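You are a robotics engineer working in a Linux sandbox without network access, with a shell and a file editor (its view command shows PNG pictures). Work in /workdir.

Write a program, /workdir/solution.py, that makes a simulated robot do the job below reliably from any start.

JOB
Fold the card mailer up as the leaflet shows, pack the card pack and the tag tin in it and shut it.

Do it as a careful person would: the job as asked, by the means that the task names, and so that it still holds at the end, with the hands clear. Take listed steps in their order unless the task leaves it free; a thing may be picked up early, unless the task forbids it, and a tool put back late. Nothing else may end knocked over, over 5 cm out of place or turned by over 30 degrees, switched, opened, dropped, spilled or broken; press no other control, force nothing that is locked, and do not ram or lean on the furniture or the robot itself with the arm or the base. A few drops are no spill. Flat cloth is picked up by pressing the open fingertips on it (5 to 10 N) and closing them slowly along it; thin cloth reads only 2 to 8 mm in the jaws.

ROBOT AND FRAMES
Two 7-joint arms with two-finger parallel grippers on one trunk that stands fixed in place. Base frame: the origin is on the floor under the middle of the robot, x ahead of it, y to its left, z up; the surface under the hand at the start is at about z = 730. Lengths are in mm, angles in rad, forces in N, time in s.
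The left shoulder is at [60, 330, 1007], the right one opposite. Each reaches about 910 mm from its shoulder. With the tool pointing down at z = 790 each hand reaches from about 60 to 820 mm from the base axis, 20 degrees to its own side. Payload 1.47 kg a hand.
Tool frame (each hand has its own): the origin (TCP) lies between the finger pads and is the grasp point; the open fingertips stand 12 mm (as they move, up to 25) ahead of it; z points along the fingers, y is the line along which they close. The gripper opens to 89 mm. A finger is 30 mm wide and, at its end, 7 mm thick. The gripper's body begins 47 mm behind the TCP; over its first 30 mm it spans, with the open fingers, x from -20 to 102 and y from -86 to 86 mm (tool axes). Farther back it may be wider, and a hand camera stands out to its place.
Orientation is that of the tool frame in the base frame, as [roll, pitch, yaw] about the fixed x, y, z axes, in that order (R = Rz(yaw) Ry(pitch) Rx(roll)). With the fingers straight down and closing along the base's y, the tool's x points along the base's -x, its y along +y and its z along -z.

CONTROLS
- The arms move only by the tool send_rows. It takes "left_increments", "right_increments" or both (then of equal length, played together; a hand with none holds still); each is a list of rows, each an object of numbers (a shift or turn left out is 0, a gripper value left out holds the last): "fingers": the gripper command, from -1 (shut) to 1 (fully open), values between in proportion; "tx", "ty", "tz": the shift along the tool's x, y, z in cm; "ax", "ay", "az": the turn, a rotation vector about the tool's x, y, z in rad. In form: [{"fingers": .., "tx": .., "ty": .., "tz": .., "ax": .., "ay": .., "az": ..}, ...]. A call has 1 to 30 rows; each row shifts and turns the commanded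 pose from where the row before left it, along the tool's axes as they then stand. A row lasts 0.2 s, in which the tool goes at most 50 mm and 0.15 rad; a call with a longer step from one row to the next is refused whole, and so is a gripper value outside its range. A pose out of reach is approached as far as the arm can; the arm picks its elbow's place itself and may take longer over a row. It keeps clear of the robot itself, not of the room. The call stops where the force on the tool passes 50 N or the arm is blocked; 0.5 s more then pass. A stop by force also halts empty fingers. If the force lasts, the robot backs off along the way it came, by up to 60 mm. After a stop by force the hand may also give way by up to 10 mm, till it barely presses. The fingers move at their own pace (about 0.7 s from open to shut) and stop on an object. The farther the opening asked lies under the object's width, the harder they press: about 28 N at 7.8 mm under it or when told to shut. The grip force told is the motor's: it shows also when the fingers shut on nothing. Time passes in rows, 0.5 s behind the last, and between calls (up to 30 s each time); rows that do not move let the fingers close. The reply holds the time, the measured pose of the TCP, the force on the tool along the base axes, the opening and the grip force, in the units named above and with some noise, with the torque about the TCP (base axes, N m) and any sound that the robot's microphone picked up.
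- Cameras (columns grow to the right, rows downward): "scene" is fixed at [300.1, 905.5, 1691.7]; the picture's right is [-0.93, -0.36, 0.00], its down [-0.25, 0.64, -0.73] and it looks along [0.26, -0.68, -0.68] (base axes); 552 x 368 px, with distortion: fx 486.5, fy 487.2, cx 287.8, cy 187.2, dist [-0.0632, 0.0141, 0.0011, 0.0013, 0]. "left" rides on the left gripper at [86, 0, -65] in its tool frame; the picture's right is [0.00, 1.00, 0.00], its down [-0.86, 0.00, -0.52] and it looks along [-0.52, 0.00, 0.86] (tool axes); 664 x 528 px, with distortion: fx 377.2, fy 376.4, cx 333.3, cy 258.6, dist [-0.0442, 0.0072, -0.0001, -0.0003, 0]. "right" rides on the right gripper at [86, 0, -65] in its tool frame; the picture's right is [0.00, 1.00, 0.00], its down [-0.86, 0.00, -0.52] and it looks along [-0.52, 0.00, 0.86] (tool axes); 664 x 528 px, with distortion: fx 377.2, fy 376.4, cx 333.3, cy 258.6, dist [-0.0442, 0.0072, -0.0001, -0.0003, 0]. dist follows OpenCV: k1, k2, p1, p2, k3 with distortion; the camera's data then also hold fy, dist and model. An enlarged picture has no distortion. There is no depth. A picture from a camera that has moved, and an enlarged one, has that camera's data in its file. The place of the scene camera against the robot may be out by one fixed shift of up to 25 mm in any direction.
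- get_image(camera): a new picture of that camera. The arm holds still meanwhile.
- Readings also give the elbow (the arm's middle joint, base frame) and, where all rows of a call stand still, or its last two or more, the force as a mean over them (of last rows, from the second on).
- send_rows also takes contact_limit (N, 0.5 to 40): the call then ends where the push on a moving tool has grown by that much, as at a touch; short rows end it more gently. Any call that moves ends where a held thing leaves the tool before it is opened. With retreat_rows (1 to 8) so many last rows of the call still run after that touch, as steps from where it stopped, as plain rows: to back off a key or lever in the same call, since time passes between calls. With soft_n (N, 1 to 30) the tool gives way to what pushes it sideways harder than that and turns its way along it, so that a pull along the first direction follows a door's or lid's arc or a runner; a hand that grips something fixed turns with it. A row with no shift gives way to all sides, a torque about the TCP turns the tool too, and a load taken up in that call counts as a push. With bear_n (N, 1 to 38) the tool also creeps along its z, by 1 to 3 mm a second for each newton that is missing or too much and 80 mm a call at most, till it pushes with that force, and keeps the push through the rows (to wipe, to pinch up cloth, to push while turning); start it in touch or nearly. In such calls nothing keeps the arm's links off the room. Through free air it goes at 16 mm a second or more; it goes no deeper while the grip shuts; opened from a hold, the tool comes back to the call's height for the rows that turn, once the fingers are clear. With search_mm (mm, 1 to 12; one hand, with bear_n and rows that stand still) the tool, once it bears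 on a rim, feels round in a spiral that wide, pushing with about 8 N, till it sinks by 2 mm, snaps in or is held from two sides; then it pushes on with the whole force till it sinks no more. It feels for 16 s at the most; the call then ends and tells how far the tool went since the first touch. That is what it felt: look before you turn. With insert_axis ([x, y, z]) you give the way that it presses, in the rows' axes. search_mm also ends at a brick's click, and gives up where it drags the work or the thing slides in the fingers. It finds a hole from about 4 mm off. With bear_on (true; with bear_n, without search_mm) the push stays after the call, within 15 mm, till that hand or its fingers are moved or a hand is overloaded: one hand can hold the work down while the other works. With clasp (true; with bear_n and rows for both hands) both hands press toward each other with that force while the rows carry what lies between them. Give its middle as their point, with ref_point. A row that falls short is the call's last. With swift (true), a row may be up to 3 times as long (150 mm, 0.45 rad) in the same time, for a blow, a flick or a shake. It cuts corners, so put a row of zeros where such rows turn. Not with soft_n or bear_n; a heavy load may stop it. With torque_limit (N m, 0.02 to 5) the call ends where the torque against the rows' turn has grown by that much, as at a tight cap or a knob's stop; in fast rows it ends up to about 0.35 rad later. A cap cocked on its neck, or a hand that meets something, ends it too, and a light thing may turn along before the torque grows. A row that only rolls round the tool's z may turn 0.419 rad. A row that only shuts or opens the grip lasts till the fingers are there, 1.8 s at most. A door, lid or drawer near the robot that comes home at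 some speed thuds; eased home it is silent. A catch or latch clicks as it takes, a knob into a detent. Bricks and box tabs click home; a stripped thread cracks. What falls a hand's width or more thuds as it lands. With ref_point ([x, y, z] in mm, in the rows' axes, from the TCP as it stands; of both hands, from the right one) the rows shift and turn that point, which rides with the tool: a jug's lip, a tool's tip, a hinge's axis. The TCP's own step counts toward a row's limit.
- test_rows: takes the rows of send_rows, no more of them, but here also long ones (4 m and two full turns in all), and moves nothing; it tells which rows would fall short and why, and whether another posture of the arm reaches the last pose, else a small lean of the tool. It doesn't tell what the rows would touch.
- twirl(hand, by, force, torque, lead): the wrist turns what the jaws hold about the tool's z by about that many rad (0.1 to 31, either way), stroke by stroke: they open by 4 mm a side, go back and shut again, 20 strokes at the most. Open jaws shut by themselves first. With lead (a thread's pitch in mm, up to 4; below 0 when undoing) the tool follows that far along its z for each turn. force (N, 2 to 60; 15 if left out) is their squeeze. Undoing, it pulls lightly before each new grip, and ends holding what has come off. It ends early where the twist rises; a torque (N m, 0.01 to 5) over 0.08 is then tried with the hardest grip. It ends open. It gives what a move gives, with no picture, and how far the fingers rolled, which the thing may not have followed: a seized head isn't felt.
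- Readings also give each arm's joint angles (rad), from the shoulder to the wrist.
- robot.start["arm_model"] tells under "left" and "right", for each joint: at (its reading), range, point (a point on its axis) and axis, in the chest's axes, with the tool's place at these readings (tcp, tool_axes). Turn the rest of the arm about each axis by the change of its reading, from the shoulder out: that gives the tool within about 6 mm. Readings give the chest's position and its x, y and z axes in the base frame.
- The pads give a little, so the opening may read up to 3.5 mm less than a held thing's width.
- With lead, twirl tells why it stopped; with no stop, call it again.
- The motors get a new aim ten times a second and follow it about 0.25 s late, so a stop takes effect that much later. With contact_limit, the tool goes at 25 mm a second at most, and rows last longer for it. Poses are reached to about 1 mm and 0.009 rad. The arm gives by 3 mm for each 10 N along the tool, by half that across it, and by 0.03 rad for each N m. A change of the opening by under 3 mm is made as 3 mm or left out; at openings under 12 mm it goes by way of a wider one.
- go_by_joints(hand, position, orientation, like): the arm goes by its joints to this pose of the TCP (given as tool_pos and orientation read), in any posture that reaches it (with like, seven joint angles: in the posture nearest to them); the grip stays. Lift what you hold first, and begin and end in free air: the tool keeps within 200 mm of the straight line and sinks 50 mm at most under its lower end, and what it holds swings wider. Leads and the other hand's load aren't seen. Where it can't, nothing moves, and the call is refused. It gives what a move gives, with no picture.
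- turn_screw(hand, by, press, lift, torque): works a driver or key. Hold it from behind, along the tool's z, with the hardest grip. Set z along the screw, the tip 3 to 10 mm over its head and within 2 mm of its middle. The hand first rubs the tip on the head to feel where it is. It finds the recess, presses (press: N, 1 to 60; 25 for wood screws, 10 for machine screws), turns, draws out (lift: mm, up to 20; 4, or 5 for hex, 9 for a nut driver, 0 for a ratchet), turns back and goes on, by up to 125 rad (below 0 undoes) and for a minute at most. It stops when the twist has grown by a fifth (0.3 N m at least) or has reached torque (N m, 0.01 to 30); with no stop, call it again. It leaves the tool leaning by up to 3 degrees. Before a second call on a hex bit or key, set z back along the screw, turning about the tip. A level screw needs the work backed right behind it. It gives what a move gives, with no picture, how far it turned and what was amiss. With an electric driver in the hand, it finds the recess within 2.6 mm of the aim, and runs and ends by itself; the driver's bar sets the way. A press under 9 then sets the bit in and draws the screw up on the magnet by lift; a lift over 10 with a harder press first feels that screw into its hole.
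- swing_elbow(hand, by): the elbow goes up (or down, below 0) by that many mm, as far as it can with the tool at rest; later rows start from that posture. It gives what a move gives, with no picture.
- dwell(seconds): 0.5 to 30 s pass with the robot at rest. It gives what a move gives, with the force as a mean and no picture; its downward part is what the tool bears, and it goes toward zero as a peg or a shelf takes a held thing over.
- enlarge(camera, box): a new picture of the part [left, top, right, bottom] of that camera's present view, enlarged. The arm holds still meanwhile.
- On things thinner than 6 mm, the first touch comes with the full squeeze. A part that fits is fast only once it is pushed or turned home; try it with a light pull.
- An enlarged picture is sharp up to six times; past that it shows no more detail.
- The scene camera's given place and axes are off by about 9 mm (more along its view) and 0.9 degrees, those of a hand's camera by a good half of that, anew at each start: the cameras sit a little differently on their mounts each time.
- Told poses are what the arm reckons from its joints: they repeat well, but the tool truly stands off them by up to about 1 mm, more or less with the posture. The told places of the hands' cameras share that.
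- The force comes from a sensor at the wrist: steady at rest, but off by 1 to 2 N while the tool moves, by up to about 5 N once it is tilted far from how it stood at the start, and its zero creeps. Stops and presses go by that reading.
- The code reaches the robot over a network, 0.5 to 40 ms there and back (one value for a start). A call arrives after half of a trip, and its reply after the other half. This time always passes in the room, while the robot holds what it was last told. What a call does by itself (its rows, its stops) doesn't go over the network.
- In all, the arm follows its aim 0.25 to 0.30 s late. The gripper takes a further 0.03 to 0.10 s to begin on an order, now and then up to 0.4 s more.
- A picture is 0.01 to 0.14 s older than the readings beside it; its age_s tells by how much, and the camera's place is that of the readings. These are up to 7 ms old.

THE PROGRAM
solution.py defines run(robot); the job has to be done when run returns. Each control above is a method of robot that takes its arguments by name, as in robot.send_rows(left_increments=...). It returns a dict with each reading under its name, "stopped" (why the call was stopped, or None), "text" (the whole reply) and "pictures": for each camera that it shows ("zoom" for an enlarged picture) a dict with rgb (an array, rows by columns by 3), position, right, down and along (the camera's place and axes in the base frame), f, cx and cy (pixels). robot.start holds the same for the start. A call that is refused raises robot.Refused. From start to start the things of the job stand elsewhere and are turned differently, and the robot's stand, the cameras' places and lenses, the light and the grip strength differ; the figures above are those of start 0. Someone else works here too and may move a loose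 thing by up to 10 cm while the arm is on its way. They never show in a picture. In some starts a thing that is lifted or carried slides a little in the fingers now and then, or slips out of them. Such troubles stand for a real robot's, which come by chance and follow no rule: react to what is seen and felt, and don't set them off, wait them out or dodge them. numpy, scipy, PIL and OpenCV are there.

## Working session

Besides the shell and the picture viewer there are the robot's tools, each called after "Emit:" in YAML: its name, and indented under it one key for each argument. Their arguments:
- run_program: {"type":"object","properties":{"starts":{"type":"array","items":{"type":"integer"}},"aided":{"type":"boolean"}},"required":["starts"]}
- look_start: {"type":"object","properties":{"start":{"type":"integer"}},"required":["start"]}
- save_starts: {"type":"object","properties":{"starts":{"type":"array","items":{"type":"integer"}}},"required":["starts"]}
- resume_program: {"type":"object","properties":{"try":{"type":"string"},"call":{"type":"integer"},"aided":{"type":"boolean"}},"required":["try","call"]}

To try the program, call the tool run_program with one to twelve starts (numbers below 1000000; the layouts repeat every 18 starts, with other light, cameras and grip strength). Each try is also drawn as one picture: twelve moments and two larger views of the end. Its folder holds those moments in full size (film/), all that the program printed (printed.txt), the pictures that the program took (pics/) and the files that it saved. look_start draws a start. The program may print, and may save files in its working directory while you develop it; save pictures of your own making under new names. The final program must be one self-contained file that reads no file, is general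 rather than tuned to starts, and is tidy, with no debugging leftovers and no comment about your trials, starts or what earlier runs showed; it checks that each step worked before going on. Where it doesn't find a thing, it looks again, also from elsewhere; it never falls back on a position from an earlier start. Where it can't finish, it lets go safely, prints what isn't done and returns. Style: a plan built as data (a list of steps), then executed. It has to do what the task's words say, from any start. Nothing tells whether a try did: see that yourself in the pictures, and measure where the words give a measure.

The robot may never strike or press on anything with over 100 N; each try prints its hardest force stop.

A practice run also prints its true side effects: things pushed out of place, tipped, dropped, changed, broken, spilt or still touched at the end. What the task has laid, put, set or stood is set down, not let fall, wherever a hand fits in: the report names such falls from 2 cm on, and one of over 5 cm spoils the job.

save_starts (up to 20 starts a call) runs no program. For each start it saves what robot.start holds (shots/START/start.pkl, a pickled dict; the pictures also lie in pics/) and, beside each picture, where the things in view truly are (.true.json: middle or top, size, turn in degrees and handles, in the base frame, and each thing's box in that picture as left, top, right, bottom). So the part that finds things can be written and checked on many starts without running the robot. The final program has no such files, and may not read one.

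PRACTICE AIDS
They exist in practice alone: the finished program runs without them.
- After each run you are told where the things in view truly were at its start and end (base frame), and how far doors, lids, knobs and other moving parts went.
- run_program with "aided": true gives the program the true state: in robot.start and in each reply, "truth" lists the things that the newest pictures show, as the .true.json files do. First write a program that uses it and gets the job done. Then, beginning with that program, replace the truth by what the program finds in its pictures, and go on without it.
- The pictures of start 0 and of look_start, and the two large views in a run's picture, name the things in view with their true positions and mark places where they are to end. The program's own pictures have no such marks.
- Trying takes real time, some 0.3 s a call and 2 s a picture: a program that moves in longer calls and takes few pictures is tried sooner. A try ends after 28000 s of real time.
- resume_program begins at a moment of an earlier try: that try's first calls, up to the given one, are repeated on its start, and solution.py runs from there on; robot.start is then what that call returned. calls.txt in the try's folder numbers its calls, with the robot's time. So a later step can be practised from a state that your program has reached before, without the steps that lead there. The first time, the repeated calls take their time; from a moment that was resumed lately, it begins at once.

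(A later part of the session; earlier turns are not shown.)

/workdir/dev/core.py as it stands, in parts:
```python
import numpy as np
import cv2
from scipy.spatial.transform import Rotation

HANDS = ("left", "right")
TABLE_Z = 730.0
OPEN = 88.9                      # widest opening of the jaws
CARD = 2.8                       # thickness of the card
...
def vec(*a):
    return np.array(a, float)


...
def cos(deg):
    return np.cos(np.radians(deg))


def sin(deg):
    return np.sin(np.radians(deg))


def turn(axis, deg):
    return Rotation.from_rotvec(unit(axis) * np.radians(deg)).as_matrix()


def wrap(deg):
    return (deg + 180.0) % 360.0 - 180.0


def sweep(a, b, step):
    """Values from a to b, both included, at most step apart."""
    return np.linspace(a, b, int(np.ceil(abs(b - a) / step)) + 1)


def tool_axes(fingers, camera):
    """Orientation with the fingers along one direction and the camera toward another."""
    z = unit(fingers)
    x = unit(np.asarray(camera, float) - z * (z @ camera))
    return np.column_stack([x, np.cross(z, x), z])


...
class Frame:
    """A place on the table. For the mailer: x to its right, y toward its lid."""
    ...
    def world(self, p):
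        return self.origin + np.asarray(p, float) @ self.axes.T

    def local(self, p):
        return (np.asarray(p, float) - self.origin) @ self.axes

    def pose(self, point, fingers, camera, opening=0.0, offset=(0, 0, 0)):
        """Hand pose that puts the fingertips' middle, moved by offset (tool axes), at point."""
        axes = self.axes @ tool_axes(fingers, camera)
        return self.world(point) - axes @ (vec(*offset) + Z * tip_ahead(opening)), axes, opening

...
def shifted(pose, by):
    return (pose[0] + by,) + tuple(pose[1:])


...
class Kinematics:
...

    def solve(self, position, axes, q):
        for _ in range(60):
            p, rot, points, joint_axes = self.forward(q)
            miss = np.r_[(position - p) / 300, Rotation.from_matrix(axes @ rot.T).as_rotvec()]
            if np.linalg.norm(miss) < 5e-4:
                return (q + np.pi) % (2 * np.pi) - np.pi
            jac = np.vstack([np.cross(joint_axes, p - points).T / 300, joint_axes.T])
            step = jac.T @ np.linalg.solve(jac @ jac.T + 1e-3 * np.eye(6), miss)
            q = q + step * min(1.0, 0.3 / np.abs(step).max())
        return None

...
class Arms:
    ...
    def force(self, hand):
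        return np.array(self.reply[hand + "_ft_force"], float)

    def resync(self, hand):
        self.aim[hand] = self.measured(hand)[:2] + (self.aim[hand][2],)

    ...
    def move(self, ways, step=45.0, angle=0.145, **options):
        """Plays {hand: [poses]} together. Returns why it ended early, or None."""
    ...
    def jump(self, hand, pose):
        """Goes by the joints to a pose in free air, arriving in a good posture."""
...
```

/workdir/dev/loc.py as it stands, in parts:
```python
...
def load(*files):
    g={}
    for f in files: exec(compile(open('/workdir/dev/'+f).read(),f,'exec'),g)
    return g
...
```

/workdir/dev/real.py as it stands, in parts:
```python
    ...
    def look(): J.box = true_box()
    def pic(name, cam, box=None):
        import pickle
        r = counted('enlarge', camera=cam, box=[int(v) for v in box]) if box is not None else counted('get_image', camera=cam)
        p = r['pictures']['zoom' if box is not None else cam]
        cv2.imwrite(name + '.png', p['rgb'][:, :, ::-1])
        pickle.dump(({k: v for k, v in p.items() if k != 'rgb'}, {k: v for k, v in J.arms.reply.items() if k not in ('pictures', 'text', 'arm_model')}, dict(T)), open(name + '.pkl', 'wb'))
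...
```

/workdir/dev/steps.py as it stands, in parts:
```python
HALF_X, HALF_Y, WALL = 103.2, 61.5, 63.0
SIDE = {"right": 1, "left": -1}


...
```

View /tmp/a.png

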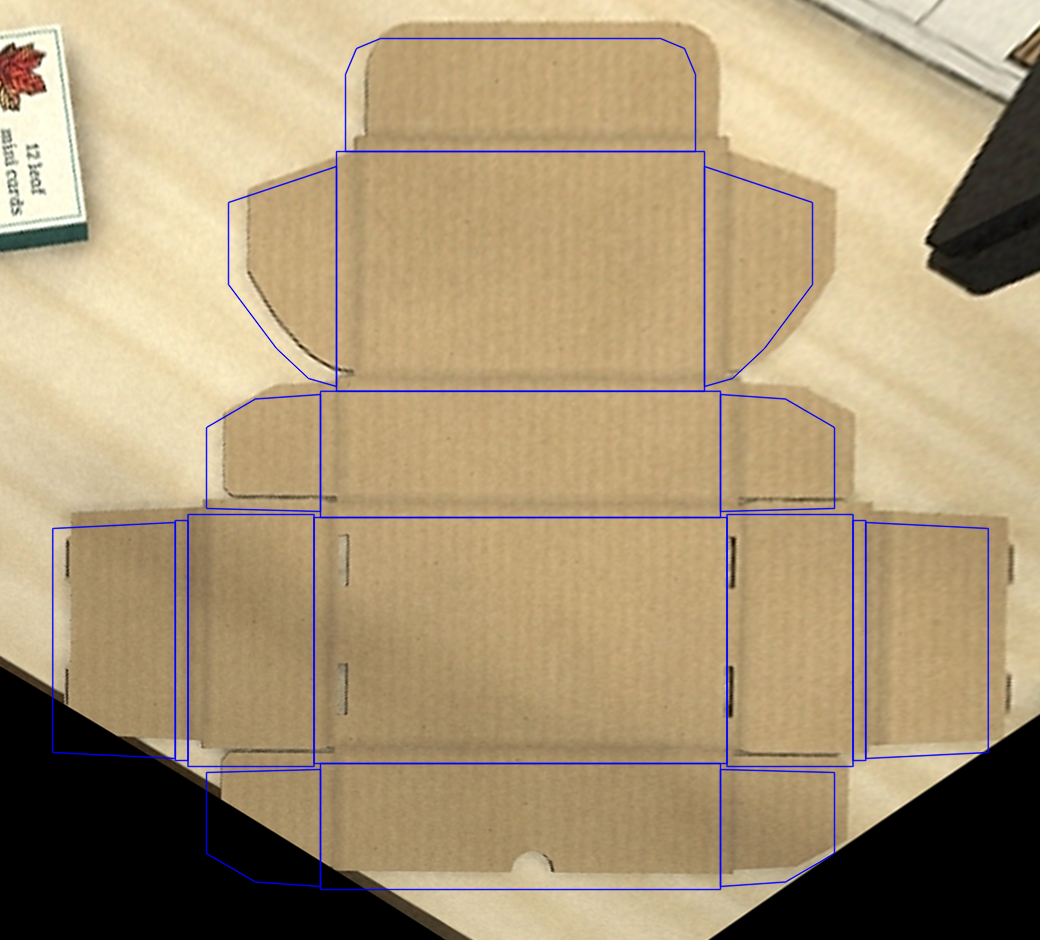

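```bash
cd /workdir; cat > dev/eyes.py <<'E'


def mailer_panels():
    """The blank: name -> (parent, point on its crease, way out from it, cut edge as a chain of corners)."""
    panels = {"base": (None, (0, 0), (0, 1), [(-103.2, -61.5), (103.2, -61.5), (103.2, 61.5), (-103.2, 61.5)]),
              "front": ("base", (0, -61.5), (0, -1), [(-100, -61.5), (-100, -124.5), (100, -124.5), (100, -61.5)]),
              "back": ("base", (0, 61.5), (0, 1), [(100, 61.5), (100, 124.6), (-100, 124.6), (-100, 61.5)]),
              "lid": ("back", (0, 124.6), (0, 1), [(92.5, 124.6), (92.5, 244.5), (-92.5, 244.5), (-92.5, 124.6)]),
              "tuck": ("lid", (0, 244.5), (0, 1), [(87.5, 244.5), (87.5, 283), (83, 295), (70, 301),
                                                   (-70, 301), (-83, 295), (-87.5, 283), (-87.5, 244.5)])}
    ear = [(100, 64.5), (157, 66), (157, 106.5), (132.5, 120.8), (100, 123)]
    wing = [(92.5, 127), (106, 131.5), (122, 145), (135, 161), (146, 179), (146, 219), (92.5, 237)]
    for side, s in SIDE.items():
        def mirrored(corners, t=1):
            return [(s * x, t * y) for x, y in corners][::s * t]
        for name, parent, crease, corners in (
                ("front ear", "front", 100, mirrored(ear, -1)), ("back ear", "back", 100, mirrored(ear)),
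                ("wing", "lid", 92.5, mirrored(wing)),
                ("outer", "base", 103.2, mirrored([(103.2, -63), (166.2, -63), (166.2, 63), (103.2, 63)])),
                ("top", side + " outer", 166.2, mirrored([(166.2, -60), (172.6, -60), (172.6, 60), (166.2, 60)])),
                ("inner", side + " top", 172.6, mirrored([(172.6, -59), (235.3, -56), (235.3, 56), (172.6, 59)]))):
            panels[f"{side} {name}"] = (parent, (s * crease, 0), (s, 0), corners)
    return panels


PANELS = mailer_panels()
NAMES = list(PANELS)


def cut_edges(spacing=7.0):
    """Points along the blank's free edges: panel number, place and outward direction."""
    outlines = [np.float32(PANELS[n][3]) for n in NAMES]
    found = []
    for k, corners in enumerate(outlines):
        for a, b in zip(corners, np.roll(corners, -1, axis=0)):
            length = np.linalg.norm(b - a)
            out = vec(b[1] - a[1], a[0] - b[0]) / length
            count = int(length / spacing)
            for t in (np.arange(count) + 0.5) / max(count, 1):
                p = a + t * (b - a)
                joined = any(cv2.pointPolygonTest(o, tuple(map(float, p + 0.6 * out)), False) > 0 for o in outlines)
                notch, tab = p[1] < -120 and abs(p[0]) < 14, abs(p[0]) > 234 and 20 < abs(p[1]) < 45
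                if not (joined or notch or tab):
                    found.append((k, (*p, 0), (*out, 0)))
    return [np.array(column) for column in zip(*found)]


EDGE_PANEL, EDGE_POINT, EDGE_OUT = cut_edges()


def fold(box, folds):
    """Rotation and shift of every panel in the base frame, for fold angles by panel name."""
    placed = {None: (box.axes, box.origin + Z * CARD / 2)}
    for name, (parent, crease, out, _) in PANELS.items():
        (rot, shift), crease = placed[parent], vec(*crease, 0)
        c, s = cos(folds.get(name, 0.0)), sin(folds.get(name, 0.0))
        out = vec(*out, 0)
        bend = np.eye(3) + np.outer(out * (c - 1) + Z * s, out) + np.outer(Z * (c - 1) - out * s, Z)
        placed[name] = (rot @ bend, shift + rot @ (crease - bend @ crease))
    return np.array([placed[n][0] for n in NAMES]), np.array([placed[n][1] for n in NAMES])


def card_along(eye, points, rots, shifts):
    """Where the rays from eye through points first meet card, as a share of the way to each point."""
    first = np.full(len(points), np.inf)
    for name, rot, shift in zip(NAMES, rots, shifts):
        start, rays = (eye - shift) @ rot, (points - eye) @ rot
        share = -start[2] / np.where(np.abs(rays[:, 2]) < 1e-9, 1e-9, rays[:, 2])
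        hit = start[:2] + share[:, None] * rays[:, :2]
        corners = np.array(PANELS[name][3], float)
        sides, to = np.roll(corners, -1, axis=0) - corners, hit[:, None] - corners
        inside = (sides[:, 0] * to[..., 1] - sides[:, 1] * to[..., 0] > 0).all(axis=1)
        first = np.where(inside & (share > 0), np.minimum(first, share), first)
    return first


class View:
    """A picture from a hand's camera. A mount error is a shift (mm) and a turn (degrees) in the camera's axes."""

    def __init__(self, hand, picture, mount=np.zeros(6)):
        self.hand, self.picture, self.rgb = hand, picture, picture["rgb"].astype(np.float32)
        self.told = np.column_stack([picture["right"], picture["down"], picture["along"]])
        self.remount(mount)
        grey = self.rgb[..., 1:].mean(axis=2)
        dark = (grey < 0.3 * np.percentile(grey, 85)).astype(np.uint8)
        hidden = cv2.dilate(cv2.morphologyEx(dark, cv2.MORPH_OPEN, np.ones((9, 9))), np.ones((9, 9)))
        self.shade = np.where(hidden, np.nan, np.log(cv2.GaussianBlur(grey, (0, 0), 0.7) + 8))

    def remount(self, mount):
        self.eye = self.picture["position"] + self.told @ mount[:3]
        self.axes = self.told @ Rotation.from_rotvec(np.radians(mount[3:])).as_matrix()

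    def project(self, points):
        seen, c = (points - self.eye) @ self.axes, self.picture
        x, y = np.moveaxis(np.clip(seen[..., :2] / np.maximum(seen[..., 2:], 1.0), -1.5, 1.5), -1, 0)
        k1, k2, p1, p2, k3 = c.get("dist", (0,) * 5)
        r = x * x + y * y
        grow = 1 + r * (k1 + r * (k2 + r * k3))
        return np.stack([c["cx"] + c["f"] * (x * grow + 2 * p1 * x * y + p2 * (r + 2 * x * x)),
                         c["cy"] + c.get("fy", c["f"]) * (y * grow + p1 * (r + 2 * y * y) + 2 * p2 * x * y)], axis=-1)

    def sample(self, pixels, image=None):
        """Values of the picture at these pixels; NaN outside it and on the fingers."""
        image = self.shade if image is None else image
        flat = pixels.reshape(len(pixels), -1, 2).astype(np.float32)
        values = cv2.remap(image, flat, None, cv2.INTER_LINEAR, borderValue=(np.nan,) * 3)
        return values.reshape(pixels.shape[:-1] + image.shape[2:])

    def plan(self, xs, ys, z, image=None):
        """The picture as seen on a level plane: rows along xs, columns along ys."""
        return self.sample(self.project(np.stack(np.broadcast_arrays(xs[:, None], ys, z), axis=-1)), image)


class Outline:
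    """The edges of the mailer that a view should show, and where it does show them."""

    def __init__(self, view, box, folds, table_edge):
        rots, shifts = fold(box, folds)
        rot = rots[EDGE_PANEL]
        point = np.einsum("nij,nj->ni", rot, EDGE_POINT) + shifts[EDGE_PANEL]
        out, face, ray = np.einsum("nij,nj->ni", rot, EDGE_OUT), rot[:, :, 2], point - view.eye
        away = np.cross(np.cross(face, out), ray)
        away *= (np.sign((away * out).sum(axis=1)) / np.linalg.norm(away, axis=1))[:, None]
        rim = np.sign((away * face).sum(axis=1))[:, None] * CARD / 2
        point = point + rim * face
        beyond = point + 3 * away
        ground = view.eye + (beyond - view.eye) * ((TABLE_Z - view.eye[2]) / (beyond[:, 2] - view.eye[2]))[:, None]
        keep = (np.isinf(card_along(view.eye, beyond, rots, shifts)) & (ground[:, 0] > table_edge + 4)
                & (card_along(view.eye, point - 3 * away, rots, shifts) > 0.97))
        keep &= np.isfinite(view.sample(view.project(point)))
        self.view, self.panel, self.local = view, EDGE_PANEL[keep], (EDGE_POINT + rim * Z)[keep]
        self.point, self.away = point[keep], away[keep]

    def contrast(self, boxes, box, gap):
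        """How much lighter the picture is outside the outline than inside, with the mailer at each of boxes."""
        pair = box.local(np.stack([self.point + gap * self.away, self.point - gap * self.away]))[:, ::2]
        turns, origins = np.array([b.axes for b in boxes]), np.array([b.origin for b in boxes])
        shade = self.view.sample(self.view.project(pair[None] @ turns.transpose(0, 2, 1)[:, None] + origins[:, None, None]))
        return np.nansum(np.clip(shade[:, 0] - shade[:, 1], -0.15, 0.15), axis=1)

    def match(self, reach):
        """Looks across each edge point, up to reach mm either way, for the step from card to table."""
        view = self.view
        middle = view.project(self.point)
        across = view.project(self.point + self.away) - middle
        scale = np.linalg.norm(across, axis=1)
        across /= scale[:, None]
        limit = np.clip(reach * scale, 2, 30)
        steps = np.arange(-32, 32.1, 0.5)
        line = middle[:, None] + steps[:, None] * across[:, None]
        profile = np.mean([view.sample(line + k * across[:, None, ::-1] * (1, -1)) for k in (-2, -1, 0, 1, 2)], axis=0)
        rise = np.nan_to_num(profile[:, 4:] - profile[:, :-4])
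        steps = steps[2:-2]
        best = np.argmax(np.minimum(rise, 0.15 + 0.05 * rise) * np.clip(1 - 0.4 * (steps / limit[:, None]) ** 2, 0, 1)
                         * (np.abs(steps) <= limit[:, None]), axis=1)
        near = np.clip(best[:, None] + np.arange(-3, 4), 0, len(steps) - 1)
        weight = np.maximum(np.take_along_axis(rise, near, axis=1), 1e-3) ** 3
        self.found = weight.max(axis=1) > 0.05 ** 3
        self.target = middle + across * ((weight * steps[near]).sum(axis=1) / weight.sum(axis=1))[:, None]
        self.across, self.scale = across, scale

    def misses(self, rots, shifts):
        """By how many mm the model's edges lie off those in the picture."""
        points = np.einsum("nij,nj->ni", rots[self.panel], self.local) + shifts[self.panel]
        return ((self.view.project(points) - self.target) * self.across).sum(axis=1) / self.scale


def best_place(views, box, folds, table_edge, reach, spin, step):
    """Tries places and turns round box; returns the one whose outline stands out best."""
    outlines = [o for o in (Outline(v, box, folds, table_edge) for v in views) if len(o.point)]
    shifts = sweep(-reach, reach, step)
    best = (-np.inf, box)
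    for yaw in box.yaw + sweep(-spin, spin, step / 2.5):
        axes = turn(Z, yaw)
        boxes = [SimpleNamespace(origin=box.origin + (dx, dy, 0), axes=axes) for dx in shifts for dy in shifts]
        score = sum((o.contrast(boxes, box, 0.8 * step) for o in outlines), np.zeros(len(boxes)))
        if score.max() > best[0]:
            best = (score.max(), Frame(*boxes[score.argmax()].origin[:2], wrap(yaw)))
    return best[1]


def fit_mailer(views, box, folds, table_edge, mounts, calibrate=False, reaches=(8, 5, 3, 2)):
    """Fits the mailer's place, and with calibrate the cameras' mounts, to the views.

    Returns the place and, for each view, the share of the expected outline that it shows."""
    hands = sorted({v.hand for v in views}) if calibrate else []
    guess = np.concatenate([[*box.origin[:2], box.yaw]] + [mounts[h] for h in hands])
    spread = np.tile((5, 5, 5, 0.6, 0.6, 0.6), len(hands))

    def place(values):
        mounts.update(zip(hands, values[3:].reshape(-1, 6)))
        for view in views:
            view.remount(mounts[view.hand])
        return Frame(*values[:3])

    def misses(values):
        panels = fold(place(values), folds)
        return np.concatenate([o.misses(*panels)[o.found] for o in outlines] + [values[3:] / spread, (values[:3] - guess[:3]) / 30])

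    for reach in reaches:
        outlines = [o for o in (Outline(v, place(guess), folds, table_edge) for v in views) if len(o.point)]
        for outline in outlines:
            outline.match(reach)
        guess = least_squares(misses, guess, loss="cauchy", f_scale=reach / 3).x
    box = place(guess)
    return box, [np.mean(o.found & (np.abs(o.misses(*fold(box, folds))) < 1.5)) for o in outlines]


def find_table_edge(views):
    """Where the table's front edge lies along x: the step from the dark floor up to the light top."""
    xs, ys = np.arange(170.0, 520, 0.5), np.arange(-300.0, 400, 5)
    shade = np.hstack([v.plan(xs, ys, TABLE_Z) for v in views])
    rise = np.nan_to_num(np.clip(shade[6:] - shade[:-6], 0, 0.8)).sum(axis=1)
    top = rise.argmax()
    near = slice(max(top - 8, 0), top + 9)
    return np.average(xs[3:-3][near], weights=rise[near] ** 2)
E
python3 - <<'E'
s=open('/workdir/dev/core.py').read()
s=s.replace("import numpy as np\nimport cv2\n","from types import SimpleNamespace\n\nimport cv2\nimport numpy as np\nfrom scipy.optimize import least_squares\n").replace('HANDS = ("left", "right")\n','HANDS = ("left", "right")\nSIDE = {"right": 1, "left": -1}\n')
open('/workdir/dev/core.py','w').write(s)
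s=open('/workdir/dev/steps1.py').read().replace('SIDE = {"right": 1, "left": -1}\n','')
open('/workdir/dev/steps1.py','w').write(s)
E
sed -i 's/cat core.py steps.py arm.py/cat core.py eyes.py steps.py arm.py/' dev/mk
dev/mk <<'E'
for k,(x,y,z,cam,f) in enumerate([(330,170,1100,-X,-Z),(470,150,1060,X,-Z+0.25*X)]):
    for h in ('right','left'):
        A.jump(h,(vec(x,-SIDE[h]*y,z),tool_axes(f,cam),OPEN))
    for h in HANDS: J.pic(f's{k}{h}',h)
E
```

```text
(no output)
```

Emit:
run_program:
  starts: [3,10,12]
  aided: true

```text
start 3: the program ran to its end; ended at 12 s after 8 calls; force stops 0; side effects: none; picture: runs/019_start3/film.png
truly, at the start (base frame, mm): card mailer middle [460.0, 53.0, 731.0], turned -94.0 degrees; card pack middle [536.0, 424.0, 739.0], turned -73.0 degrees; card mailer inside top [464.0, 53.0, 733.0], turned -94.0 degrees; tag tin middle [560.0, -211.0, 739.0], turned -87.0 degrees; card mailer left front ear middle [378.0, 187.0, 731.0], turned to -0.0 degrees (shut 90.0, open 0.0); card mailer left wall top middle [473.0, 222.0, 731.0], turned to 0.0 degrees (shut 90.0, open 0.0); card mailer left outer wall middle [470.0, 187.0, 731.0], turned to 0.0 degrees (shut 90.0, open 0.0); card mailer left inner wall middle [475.0, 256.0, 731.0], turned to 0.0 degrees (shut 90.0, open 0.0); card mailer right wall top middle [447.0, -117.0, 731.0], turned to 0.0 degrees (shut 90.0, open 0.0); card mailer right outer wall middle [449.0, -82.0, 731.0], turned to 0.0 degrees (shut 90.0, open 0.0); card mailer right back ear middle [541.0, -81.0, 731.0], turned to 0.0 degrees (shut 90.0, open 0.0); card mailer right inner wall middle [444.0, -151.0, 731.0], turned to 0.0 degrees (shut 90.0, open 0.0); card mailer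 right front ear middle [359.0, -67.0, 731.0], turned to -0.0 degrees (shut 90.0, open 0.0); card mailer left back ear middle [561.0, 173.0, 731.0], turned to 0.0 degrees (shut 90.0, open 0.0); card mailer front wall middle [367.0, 60.0, 731.0], turned to 0.0 degrees (shut 90.0, open 0.0); card mailer right lid wing middle [636.0, -76.0, 731.0], turned to 0.0 degrees (shut 90.0, open 0.0)
truly, at the end (base frame, mm): card mailer middle [460.0, 53.0, 731.0], turned -94.0 degrees; card pack middle [536.0, 424.0, 739.0], turned -73.0 degrees; card mailer inside top [464.0, 53.0, 733.0], turned -94.0 degrees; tag tin middle [560.0, -211.0, 739.0], turned -87.0 degrees; card mailer right inner wall middle [444.0, -151.0, 731.0], turned to 0.0 degrees (shut 90.0, open 0.0); card mailer right wall top middle [447.0, -117.0, 731.0], turned to 0.0 degrees (shut 90.0, open 0.0); card mailer left outer wall middle [470.0, 187.0, 731.0], turned to 0.0 degrees (shut 90.0, open 0.0); card mailer right outer wall middle [449.0, -82.0, 731.0], turned to 0.0 degrees (shut 90.0, open 0.0); card mailer left wall top middle [473.0, 222.0, 731.0], turned to 0.0 degrees (shut 90.0, open 0.0); card mailer left back ear middle [561.0, 173.0, 731.0], turned to 0.0 degrees (shut 90.0, open 0.0); card mailer right back ear middle [541.0, -81.0, 731.0], turned to 0.0 degrees (shut 90.0, open 0.0); card mailer left front ear middle [378.0, 187.0, 731.0], turned to -0.0 degrees (shut 90.0, open 0.0); card mailer left inner wall middle [475.0, 256.0, 731.0], turned to 0.0 degrees (shut 90.0, open 0.0); card mailer back wall middle [553.0, 46.0, 731.0], turned to -0.0 degrees (shut 90.0, open 0.0); card mailer front wall middle [367.0, 60.0, 731.0], turned to 0.0 degrees (shut 90.0, open 0.0); card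 mailer right front ear middle [359.0, -67.0, 731.0], turned to -0.0 degrees (shut 90.0, open 0.0)
truly, parts that move: card mailer left front ear turns from 90 (shut) to 0 (open) degrees: -0 at the start, -0 to -0 on the way, -0 at the end; card mailer left wall top turns from 90 (shut) to 0 (open) degrees: 0 at the start, 0 to 0 on the way, 0 at the end; card mailer left outer wall turns from 90 (shut) to 0 (open) degrees: 0 at the start, 0 to 0 on the way, 0 at the end; card mailer left inner wall turns from 90 (shut) to 0 (open) degrees: 0 at the start, 0 to 0 on the way, 0 at the end; card mailer right wall top turns from 90 (shut) to 0 (open) degrees: 0 at the start, 0 to 0 on the way, 0 at the end; card mailer right outer wall turns from 90 (shut) to 0 (open) degrees: 0 at the start, 0 to 0 on the way, 0 at the end; card mailer right back ear turns from 90 (shut) to 0 (open) degrees: 0 at the start, 0 to 0 on the way, 0 at the end; card mailer right inner wall turns from 90 (shut) to 0 (open) degrees: 0 at the start, 0 to 0 on the way, 0 at the end

start 10: the program ran to its end; ended at 12 s after 8 calls; force stops 0; side effects: none; picture: runs/019_start10/film.png
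truly, at the start (base frame, mm): card mailer middle [539.0, -70.0, 731.0], turned 31.0 degrees; card pack middle [564.0, 295.0, 739.0], turned 13.0 degrees; card mailer inside top [537.0, -66.0, 733.0], turned 31.0 degrees; tag tin middle [530.0, -338.0, 739.0], turned -90.0 degrees; card mailer right lid wing middle [542.0, 149.0, 731.0], turned to 0.0 degrees (shut 90.0, open 0.0); card mailer lid middle [444.0, 88.0, 731.0], turned to 0.0 degrees (shut 90.0, open 0.0); card mailer right back ear middle [601.0, 74.0, 731.0], turned to 0.0 degrees (shut 90.0, open 0.0); card mailer back wall middle [491.0, 10.0, 731.0], turned to -0.0 degrees (shut 90.0, open 0.0); card mailer tuck flap middle [399.0, 164.0, 731.0], turned to -0.0 degrees (shut 90.0, open 0.0); card mailer left outer wall middle [423.0, -139.0, 731.0], turned to 0.0 degrees (shut 90.0, open 0.0); card mailer left wall top middle [393.0, -157.0, 731.0], turned to 0.0 degrees (shut 90.0, open 0.0); card mailer right outer wall middle [655.0, 0.0, 731.0], turned to 0.0 degrees (shut 90.0, open 0.0); card mailer left front ear middle [477.0, -214.0, 731.0], turned to -0.0 degrees (shut 90.0, open 0.0); card mailer left inner wall middle [364.0, -175.0, 731.0], turned to 0.0 degrees (shut 90.0, open 0.0); card mailer left lid wing middle [345.0, 30.0, 731.0], turned to 0.0 degrees (shut 90.0, open 0.0); card mailer right wall top middle [685.0, 18.0, 731.0], turned to 0.0 degrees (shut 90.0, open 0.0)
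truly, at the end (base frame, mm): card mailer middle [539.0, -70.0, 731.0], turned 31.0 degrees; card pack middle [564.0, 295.0, 739.0], turned 13.0 degrees; card mailer inside top [537.0, -66.0, 733.0], turned 31.0 degrees; tag tin middle [530.0, -338.0, 739.0], turned -90.0 degrees; card mailer left outer wall middle [423.0, -139.0, 731.0], turned to 0.0 degrees (shut 90.0, open 0.0); card mailer left front ear middle [477.0, -214.0, 731.0], turned to -0.0 degrees (shut 90.0, open 0.0); card mailer lid middle [444.0, 88.0, 731.0], turned to 0.0 degrees (shut 90.0, open 0.0); card mailer right lid wing middle [542.0, 149.0, 731.0], turned to 0.0 degrees (shut 90.0, open 0.0); card mailer tuck flap middle [399.0, 164.0, 731.0], turned to -0.0 degrees (shut 90.0, open 0.0); card mailer left wall top middle [393.0, -157.0, 731.0], turned to 0.0 degrees (shut 90.0, open 0.0); card mailer left inner wall middle [364.0, -175.0, 731.0], turned to 0.0 degrees (shut 90.0, open 0.0); card mailer front wall middle [587.0, -149.0, 731.0], turned to 0.0 degrees (shut 90.0, open 0.0); card mailer left back ear middle [383.0, -57.0, 731.0], turned to 0.0 degrees (shut 90.0, open 0.0); card mailer back wall middle [491.0, 10.0, 731.0], turned to -0.0 degrees (shut 90.0, open 0.0); card mailer right back ear middle [601.0, 74.0, 731.0], turned to 0.0 degrees (shut 90.0, open 0.0); card mailer left lid wing middle [345.0, 30.0, 731.0], turned to 0.0 degrees (shut 90.0, open 0.0)
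truly, parts that move: card mailer right lid wing turns from 90 (shut) to 0 (open) degrees: 0 at the start, 0 to 0 on the way, 0 at the end; card mailer lid turns from 90 (shut) to 0 (open) degrees: 0 at the start, 0 to 0 on the way, 0 at the end; card mailer right back ear turns from 90 (shut) to 0 (open) degrees: 0 at the start, 0 to 0 on the way, 0 at the end; card mailer back wall turns from 90 (shut) to 0 (open) degrees: -0 at the start, -0 to -0 on the way, -0 at the end; card mailer tuck flap turns from 90 (shut) to 0 (open) degrees: -0 at the start, -0 to -0 on the way, -0 at the end; card mailer left outer wall turns from 90 (shut) to 0 (open) degrees: 0 at the start, 0 to 0 on the way, 0 at the end; card mailer left wall top turns from 90 (shut) to 0 (open) degrees: 0 at the start, 0 to 0 on the way, 0 at the end; card mailer right outer wall turns from 90 (shut) to 0 (open) degrees: 0 at the start, 0 to 0 on the way, 0 at the end

start 12: the program ran to its end; ended at 17 s after 8 calls; force stops 0; side effects: none; picture: runs/019_start12/film.png
truly, at the start (base frame, mm): card mailer middle [573.0, -30.0, 731.0], turned -81.0 degrees; card pack middle [652.0, 276.0, 739.0], turned 18.0 degrees; card mailer inside top [577.0, -30.0, 733.0], turned -81.0 degrees; tag tin middle [661.0, -371.0, 739.0], turned -88.0 degrees; card mailer right front ear middle [503.0, -170.0, 731.0], turned to -0.0 degrees (shut 90.0, open 0.0); leaf pane middle [593.0, 542.0, 739.0], turned -94.0 degrees; card mailer front wall middle [482.0, -45.0, 731.0], turned to 0.0 degrees (shut 90.0, open 0.0); card mailer right outer wall middle [594.0, -164.0, 731.0], turned to 0.0 degrees (shut 90.0, open 0.0); card mailer right wall top middle [600.0, -198.0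, 731.0], turned to 0.0 degrees (shut 90.0, open 0.0); card mailer right inner wall middle [605.0, -232.0, 731.0], turned to 0.0 degrees (shut 90.0, open 0.0); leaf pane middle [596.0, 459.0, 739.0], turned 0.0 degrees; leaf frame middle [709.0, 709.0, 736.0], turned -90.0 degrees; large silicone mat middle [710.0, 710.0, 731.0], turned -90.0 degrees; leaf pane middle [695.0, 525.0, 739.0], turned 38.0 degrees; card mailer right back ear middle [684.0, -142.0, 731.0], turned to 0.0 degrees (shut 90.0, open 0.0); leaf pane middle [701.0, 447.0, 739.0], turned 144.0 degrees
truly, at the end (base frame, mm): card mailer middle [573.0, -30.0, 731.0], turned -81.0 degrees; card pack middle [652.0, 276.0, 739.0], turned 18.0 degrees; card mailer inside top [577.0, -30.0, 733.0], turned -81.0 degrees; tag tin middle [661.0, -371.0, 739.0], turned -88.0 degrees; card mailer right front ear middle [503.0, -170.0, 731.0], turned to -0.0 degrees (shut 90.0, open 0.0); card mailer left front ear middle [463.0, 81.0, 731.0], turned to -0.0 degrees (shut 90.0, open 0.0); card mailer left inner wall middle [542.0, 171.0, 731.0], turned to 0.0 degrees (shut 90.0, open 0.0); card mailer left wall top middle [547.0, 138.0, 731.0], turned to 0.0 degrees (shut 90.0, open 0.0); card mailer left outer wall middle [552.0, 103.0, 731.0], turned to 0.0 degrees (shut 90.0, open 0.0); card mailer front wall middle [482.0, -45.0, 731.0], turned to 0.0 degrees (shut 90.0, open 0.0); card mailer right outer wall middle [594.0, -164.0, 731.0], turned to 0.0 degrees (shut 90.0, open 0.0); card mailer right wall top middle [600.0, -198.0, 731.0], turned to 0.0 degrees (shut 90.0, open 0.0); card mailer right inner wall middle [605.0, -232.0, 731.0], turned to 0.0 degrees (shut 90.0, open 0.0); card mailer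 left back ear middle [644.0, 110.0, 731.0], turned to 0.0 degrees (shut 90.0, open 0.0); card mailer right back ear middle [684.0, -142.0, 731.0], turned to 0.0 degrees (shut 90.0, open 0.0); card mailer back wall middle [665.0, -16.0, 731.0], turned to -0.0 degrees (shut 90.0, open 0.0)
truly, parts that move: card mailer right front ear turns from 90 (shut) to 0 (open) degrees: -0 at the start, -0 to -0 on the way, -0 at the end; card mailer front wall turns from 90 (shut) to 0 (open) degrees: 0 at the start, 0 to 0 on the way, 0 at the end; card mailer right outer wall turns from 90 (shut) to 0 (open) degrees: 0 at the start, 0 to 0 on the way, 0 at the end; card mailer right wall top turns from 90 (shut) to 0 (open) degrees: 0 at the start, 0 to 0 on the way, 0 at the end; card mailer right inner wall turns from 90 (shut) to 0 (open) degrees: 0 at the start, 0 to 0 on the way, 0 at the end; card mailer right back ear turns from 90 (shut) to 0 (open) degrees: 0 at the start, 0 to 0 on the way, 0 at the end; card mailer left front ear turns from 90 (shut) to 0 (open) degrees: -0 at the start, -0 to -0 on the way, -0 at the end; card mailer left inner wall turns from 90 (shut) to 0 (open) degrees: 0 at the start, 0 to 0 on the way, 0 at the end
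```

```bash
cd /workdir; python3 - <<'E'
s=open('dev/eyes.py').read()
s=s.replace("        keep &= np.isfinite(view.sample(view.project(point)))\n","")
s=s.replace("        self.found = weight.max(axis=1) > 0.05 ** 3\n","        self.shown = np.isfinite(profile[:, 58:71]).all(axis=1)\n        self.found = self.shown & (weight.max(axis=1) > 0.05 ** 3)\n")
s=s.replace("[np.mean(o.found & (np.abs(o.misses(*fold(box, folds))) < 1.5)) for o in outlines]","[np.sum(o.found & (np.abs(o.misses(*fold(box, folds))) < 1.5)) / max(o.shown.sum(), 20) for o in outlines]")
open('dev/eyes.py','w').write(s)
E
cat > dev/vt.py <<'E'
import pickle,time,sys
for f in ('core.py','eyes.py'): exec(compile(open('/workdir/dev/'+f).read(),f,'exec'))
np.set_printoptions(precision=2,suppress=True,linewidth=170)
def loadv(path,hand):
    c,r,T=pickle.load(open(path+'.pkl','rb')); c['rgb']=cv2.imread(path+'.png')[:,:,::-1]; v=View(hand,c); v.T=T; v.r=r; return v
def fine(T):
    P={'card mailer':(0,0),'front wall':(0,-93),'back wall':(0,93),'lid':(0,184.5),'tuck flap':(0,272.7)}
    for n,s in SIDE.items(): P.update({n+' outer wall':(s*134.7,0),n+' wall top':(s*169.5,0),n+' inner wall':(s*204.2,0),n+' front ear':(s*128.5,-93.5),n+' back ear':(s*128.5,93.5)})
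    ks=[k for k in P if k in T]; m=T['card mailer']
    return least_squares(lambda v:np.ravel([Frame(*v).world((*P[k],0))[:2]-T[k]['centre'][:2] for k in ks]),[*m['centre'][:2],m['yaw']]).x
def draw(v,box,folds,edge=0,reach=3):
    im=v.picture['rgb'][:,:,::-1].copy(); o=Outline(v,box,folds,edge); o.match(reach); ok=o.found&(abs(o.misses(*fold(box,folds)))<1.5)
    for p,k in zip(v.project(o.point),ok): cv2.circle(im,tuple(int(a*4) for a in p),5,(0,200,0) if k else (0,0,255),-1,cv2.LINE_AA,2)
    return im
E
cat > /tmp/v.py <<'E'
exec(open('/workdir/dev/vt.py').read())
for st in (3,10,12):
    V=[loadv(f'/workdir/runs/019_start{st}/s{k}{h}',h) for k in (0,1) for h in HANDS]; t=time.time()
    M={h:np.zeros(6) for h in HANDS}
    b=best_place(V[:2],Frame(500,30,0),{},-1e3,220,180,16); t1=time.time()-t; print(b.origin,b.yaw)
    b=best_place(V,b,{},-1e3,24,10,6); e=find_table_edge(V)
    b,sh=fit_mailer(V,b,{},e,M,True,(22,14,8,5,3,2)); print(st,b.origin[:2],round(b.yaw,2),fine(V[-1].T),np.array(sh),'edge',[round(find_table_edge([v]),1) for v in V],round(t1,1),round(time.time()-t,1)); print(M)
    if st==3: cv2.imwrite('/tmp/a.png',np.vstack([np.hstack([draw(v,b,{},e) for v in V[i:i+2]]) for i in (0,2)]))
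E
dev/r /tmp/v.py
```

```text
[452.86  45.71 730.  ] -91.57894736842105
3 [459.29  52.92] -94.39 [459.77  52.77 -94.38] [0.97 0.94 0.94 0.83] edge [np.float64(299.6), np.float64(299.3), np.float64(300.1), np.float64(299.8)] 1.5 2.3
{'left': array([ 3.61,  0.42,  8.59, -0.44, -0.5 , -0.02]), 'right': array([  2.46,  -1.56, -12.26,   0.45,  -0.01,   0.36])}
[531.43 -80.   730.  ] 28.42105263157896
10 [538.13 -69.49] 31.29 [539.02 -69.8   30.96] [0.99 0.95 0.94 0.94] edge [np.float64(298.5), np.float64(298.5), np.float64(298.6), np.float64(298.6)] 1.4 2.0
{'left': array([ 2.72,  1.33, -0.69, -0.13,  0.15, -0.15]), 'right': array([-2.75,  2.61, -1.95, -0.01, -0.14,  0.29])}
[562.86 -32.86 730.  ] -78.94736842105263
12 [571.58 -31.53] -81.47 [573.38 -30.31 -81.04] [0.96 0.96 0.95 0.98] edge [np.float64(399.3), np.float64(398.5), np.float64(399.3), np.float64(398.7)] 1.2 1.7
{'left': array([ 5.54,  3.78, 12.57, -0.57,  0.01,  0.61]), 'right': array([ 2.5 ,  2.56,  3.59,  0.07, -0.45,  0.19])}
```

View /tmp/a.png

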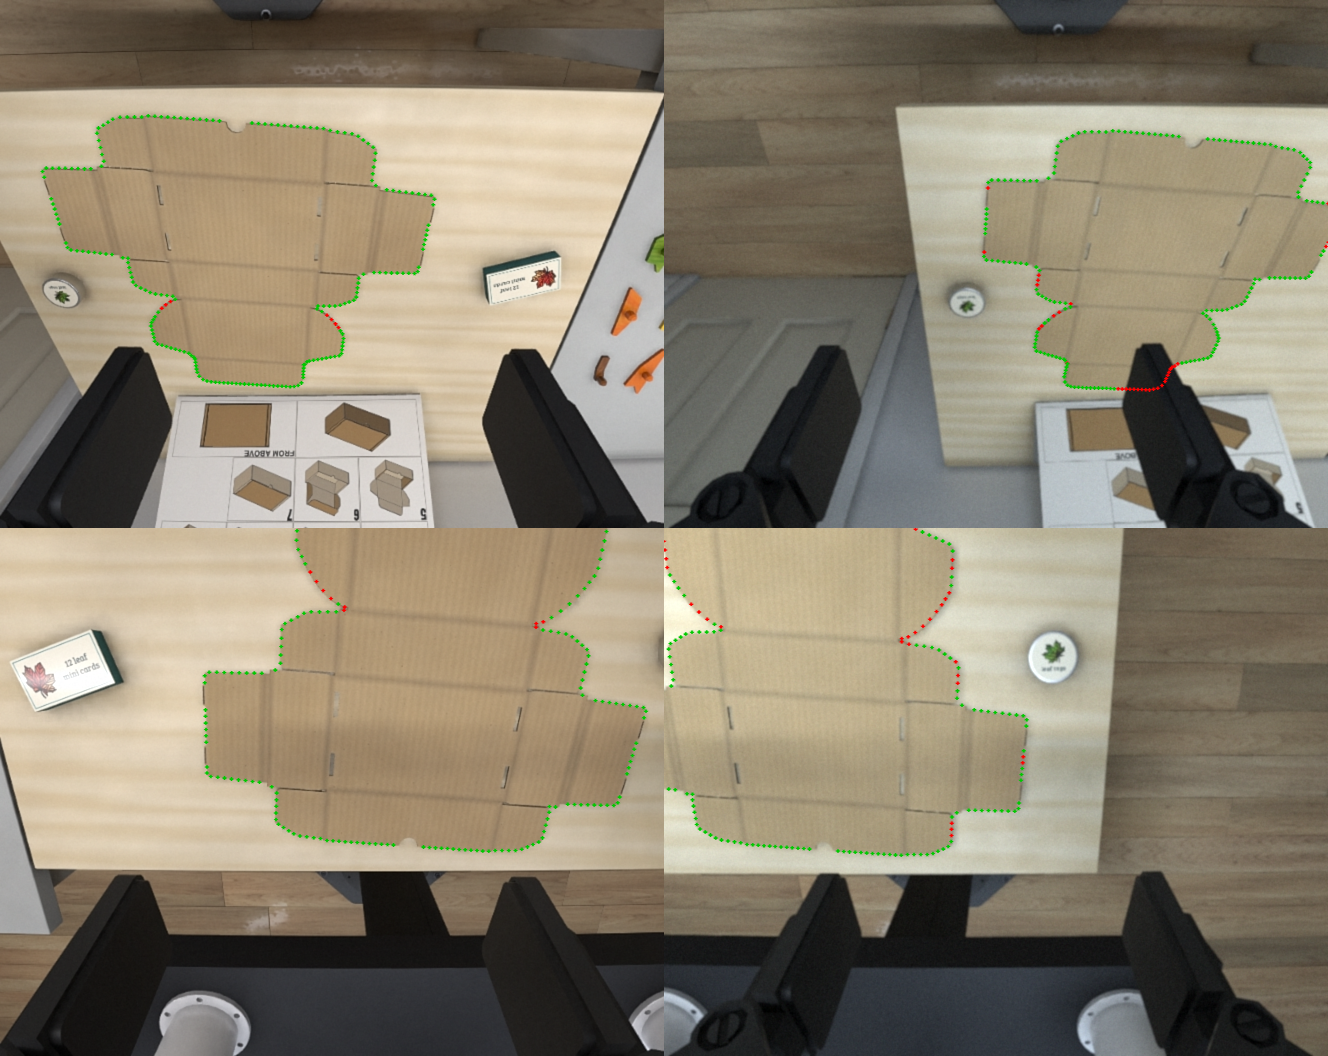

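```bash
cd /workdir; cat > /tmp/v.py <<'E'
exec(open('/workdir/dev/vt.py').read())
R={}
for st in (3,10,12):
    V=[loadv(f'/workdir/runs/019_start{st}/s{k}{h}',h) for k in (0,1) for h in HANDS]
    M={h:np.zeros(6) for h in HANDS}; tr=fine(V[-1].T); b=Frame(*tr)
    b,sh=fit_mailer(V,b,{},0,M,True,(22,14,8,5,3,2)); print(st,np.r_[b.origin[:2],b.yaw]-tr,np.array(sh))
    for v in V:
        o=Outline(v,b,{},0); o.match(4)
        # free camera for this view, with focal scale
        f0=v.picture['f'],v.picture['fy']
        def res(p,k):
            v.remount(p[:6]); v.picture['f'],v.picture['fy']=f0[0]*(1+p[6]*k/100),f0[1]*(1+p[6]*k/100); return o.misses(*fold(b,{}))[o.found]
        s0=least_squares(res,np.r_[M[v.hand],0],args=(0,),loss='cauchy',f_scale=.7); s1=least_squares(res,np.r_[M[v.hand],0],args=(1,),loss='cauchy',f_scale=.7)
        print('  ',v.hand[0],s0.x[:6]-M[v.hand],round(s0.fun.std(),2),'f%',round(s1.x[6],2),round(s1.fun.std(),2))
        r=res(s0.x,0)
        for p,m in zip(o.local[o.found],r): R.setdefault((round(abs(p[0])/12)*12,round(p[1]/24)*24),[]).append(m)
print(' '.join(f'{k[0]},{k[1]}:{-np.median(v):.1f}' for k,v in sorted(R.items()) if abs(np.median(v))>0.35))
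E
dev/r /tmp/v.py
```

```text
3 [-0.49  0.12 -0.01] [0.97 0.93 0.94 0.85]
   l [-1.33 -0.74  0.24 -0.07  0.1  -0.02] 0.51 f% -0.38 0.51
   r [ 3.41 -0.3  -0.33 -0.05 -0.26 -0.03] 0.57 f% 1.33 0.56
   l [ 0.77 -1.07 -0.09 -0.14 -0.04 -0.01] 0.78 f% -1.69 0.78
   r [-4.69 -2.99 -1.95 -0.4   0.45  0.17] 0.79 f% 7.79 0.86
10 [-0.88  0.31  0.33] [0.99 0.95 0.93 0.94]
   l [-1.32 -1.74  0.95 -0.15  0.05 -0.06] 0.53 f% 0.22 0.53
   r [ 3.3  -0.05 -0.29 -0.07 -0.27 -0.1 ] 0.55 f% -0.79 0.54
   l [-0.8   0.76  1.56  0.08  0.19  0.03] 0.68 f% -3.56 0.67
   r [-2.37 -2.35 -0.68 -0.24  0.22 -0.05] 0.64 f% -2.54 0.62
12 [-1.8  -1.22 -0.43] [0.96 0.96 0.95 0.98]
   l [-3.4  -0.54  0.02 -0.05  0.24 -0.05] 0.45 f% 0.02 0.45
   r [ 2.44 -0.99  0.48 -0.09 -0.16  0.03] 0.48 f% -0.9 0.48
   l [ 1.16  7.14  1.79  1.   -0.02 -0.09] 0.38 f% -20.08 0.27
   r [ 0.96 -0.11  0.82 -0.01 -0.19  0.02] 0.5 f% -0.28 0.5
84,288:-0.4 96,120:3.5 96,240:0.5 108,-72:3.2 108,144:1.4 108,240:0.4 120,144:1.5 132,168:1.0 144,168:0.7 156,-96:0.4 240,-48:-0.7 240,-24:-0.5 240,0:-0.9 240,24:-0.6 240,48:-0.5
```

```bash
cd /workdir; sed -i 's/wing = \[(92.5, 127), (106, 131.5), (122, 145), (135, 161), (146, 179)/wing = [(92.5, 126), (106, 130), (122, 143.5), (135.5, 160), (146, 178)/; s/235\.3/234.7/g' dev/eyes.py
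dev/mk <<'E'
def stroke(tag,dx,dy,depth,step,w=50,lean=0,**kw):
    J.look(); b=J.box
    P={h:b.pose((SIDE[h]*140,0,CARD),-Z+lean*SIDE[h]*X,Y,w) for h in HANDS}
    A.move({h:[shifted(P[h],8*Z)] for h in HANDS}); A.move({h:[shifted(P[h],-depth*Z)] for h in HANDS},step=4)
    if kw: A.move({h:[A.aim[h]]*3 for h in HANDS},**kw); [A.resync(h) for h in HANDS]
    f0=[A.force(h) for h in HANDS]; o=b.origin
    why=A.move({h:[shifted(A.aim[h],vec(dx,dy,0))] for h in HANDS},step=step,**kw)
    f1=[A.force(h) for h in HANDS]; J.look(); print(tag,(dx,dy),np.round(J.box.origin-o)[:2],np.round(f0).ravel(),np.round(f1).ravel(),why)
    [A.resync(h) for h in HANDS]; A.move({h:[shifted(A.aim[h],15*Z)] for h in HANDS})
for h in HANDS: A.jump(h,shifted(J.box.pose((SIDE[h]*140,0,CARD),-Z,Y,50),60*Z))
stroke('d6',-50,0,6,15); stroke('d6',50,0,6,15); stroke('d6',0,50,6,15)
stroke('d6slow',0,-50,6,5); stroke('d6fast',-50,0,6,40)
stroke('bear',50,0,2,10,bear_n=10); stroke('bear',-50,0,2,10,bear_n=10)
stroke('shut',50,0,5,10,w=0); stroke('shut',-50,0,5,10,w=0)
stroke('lean',50,0,5,10,w=0,lean=0.3); stroke('lean',-50,0,5,10,w=0,lean=0.3)
E
```

```text
(no output)
```

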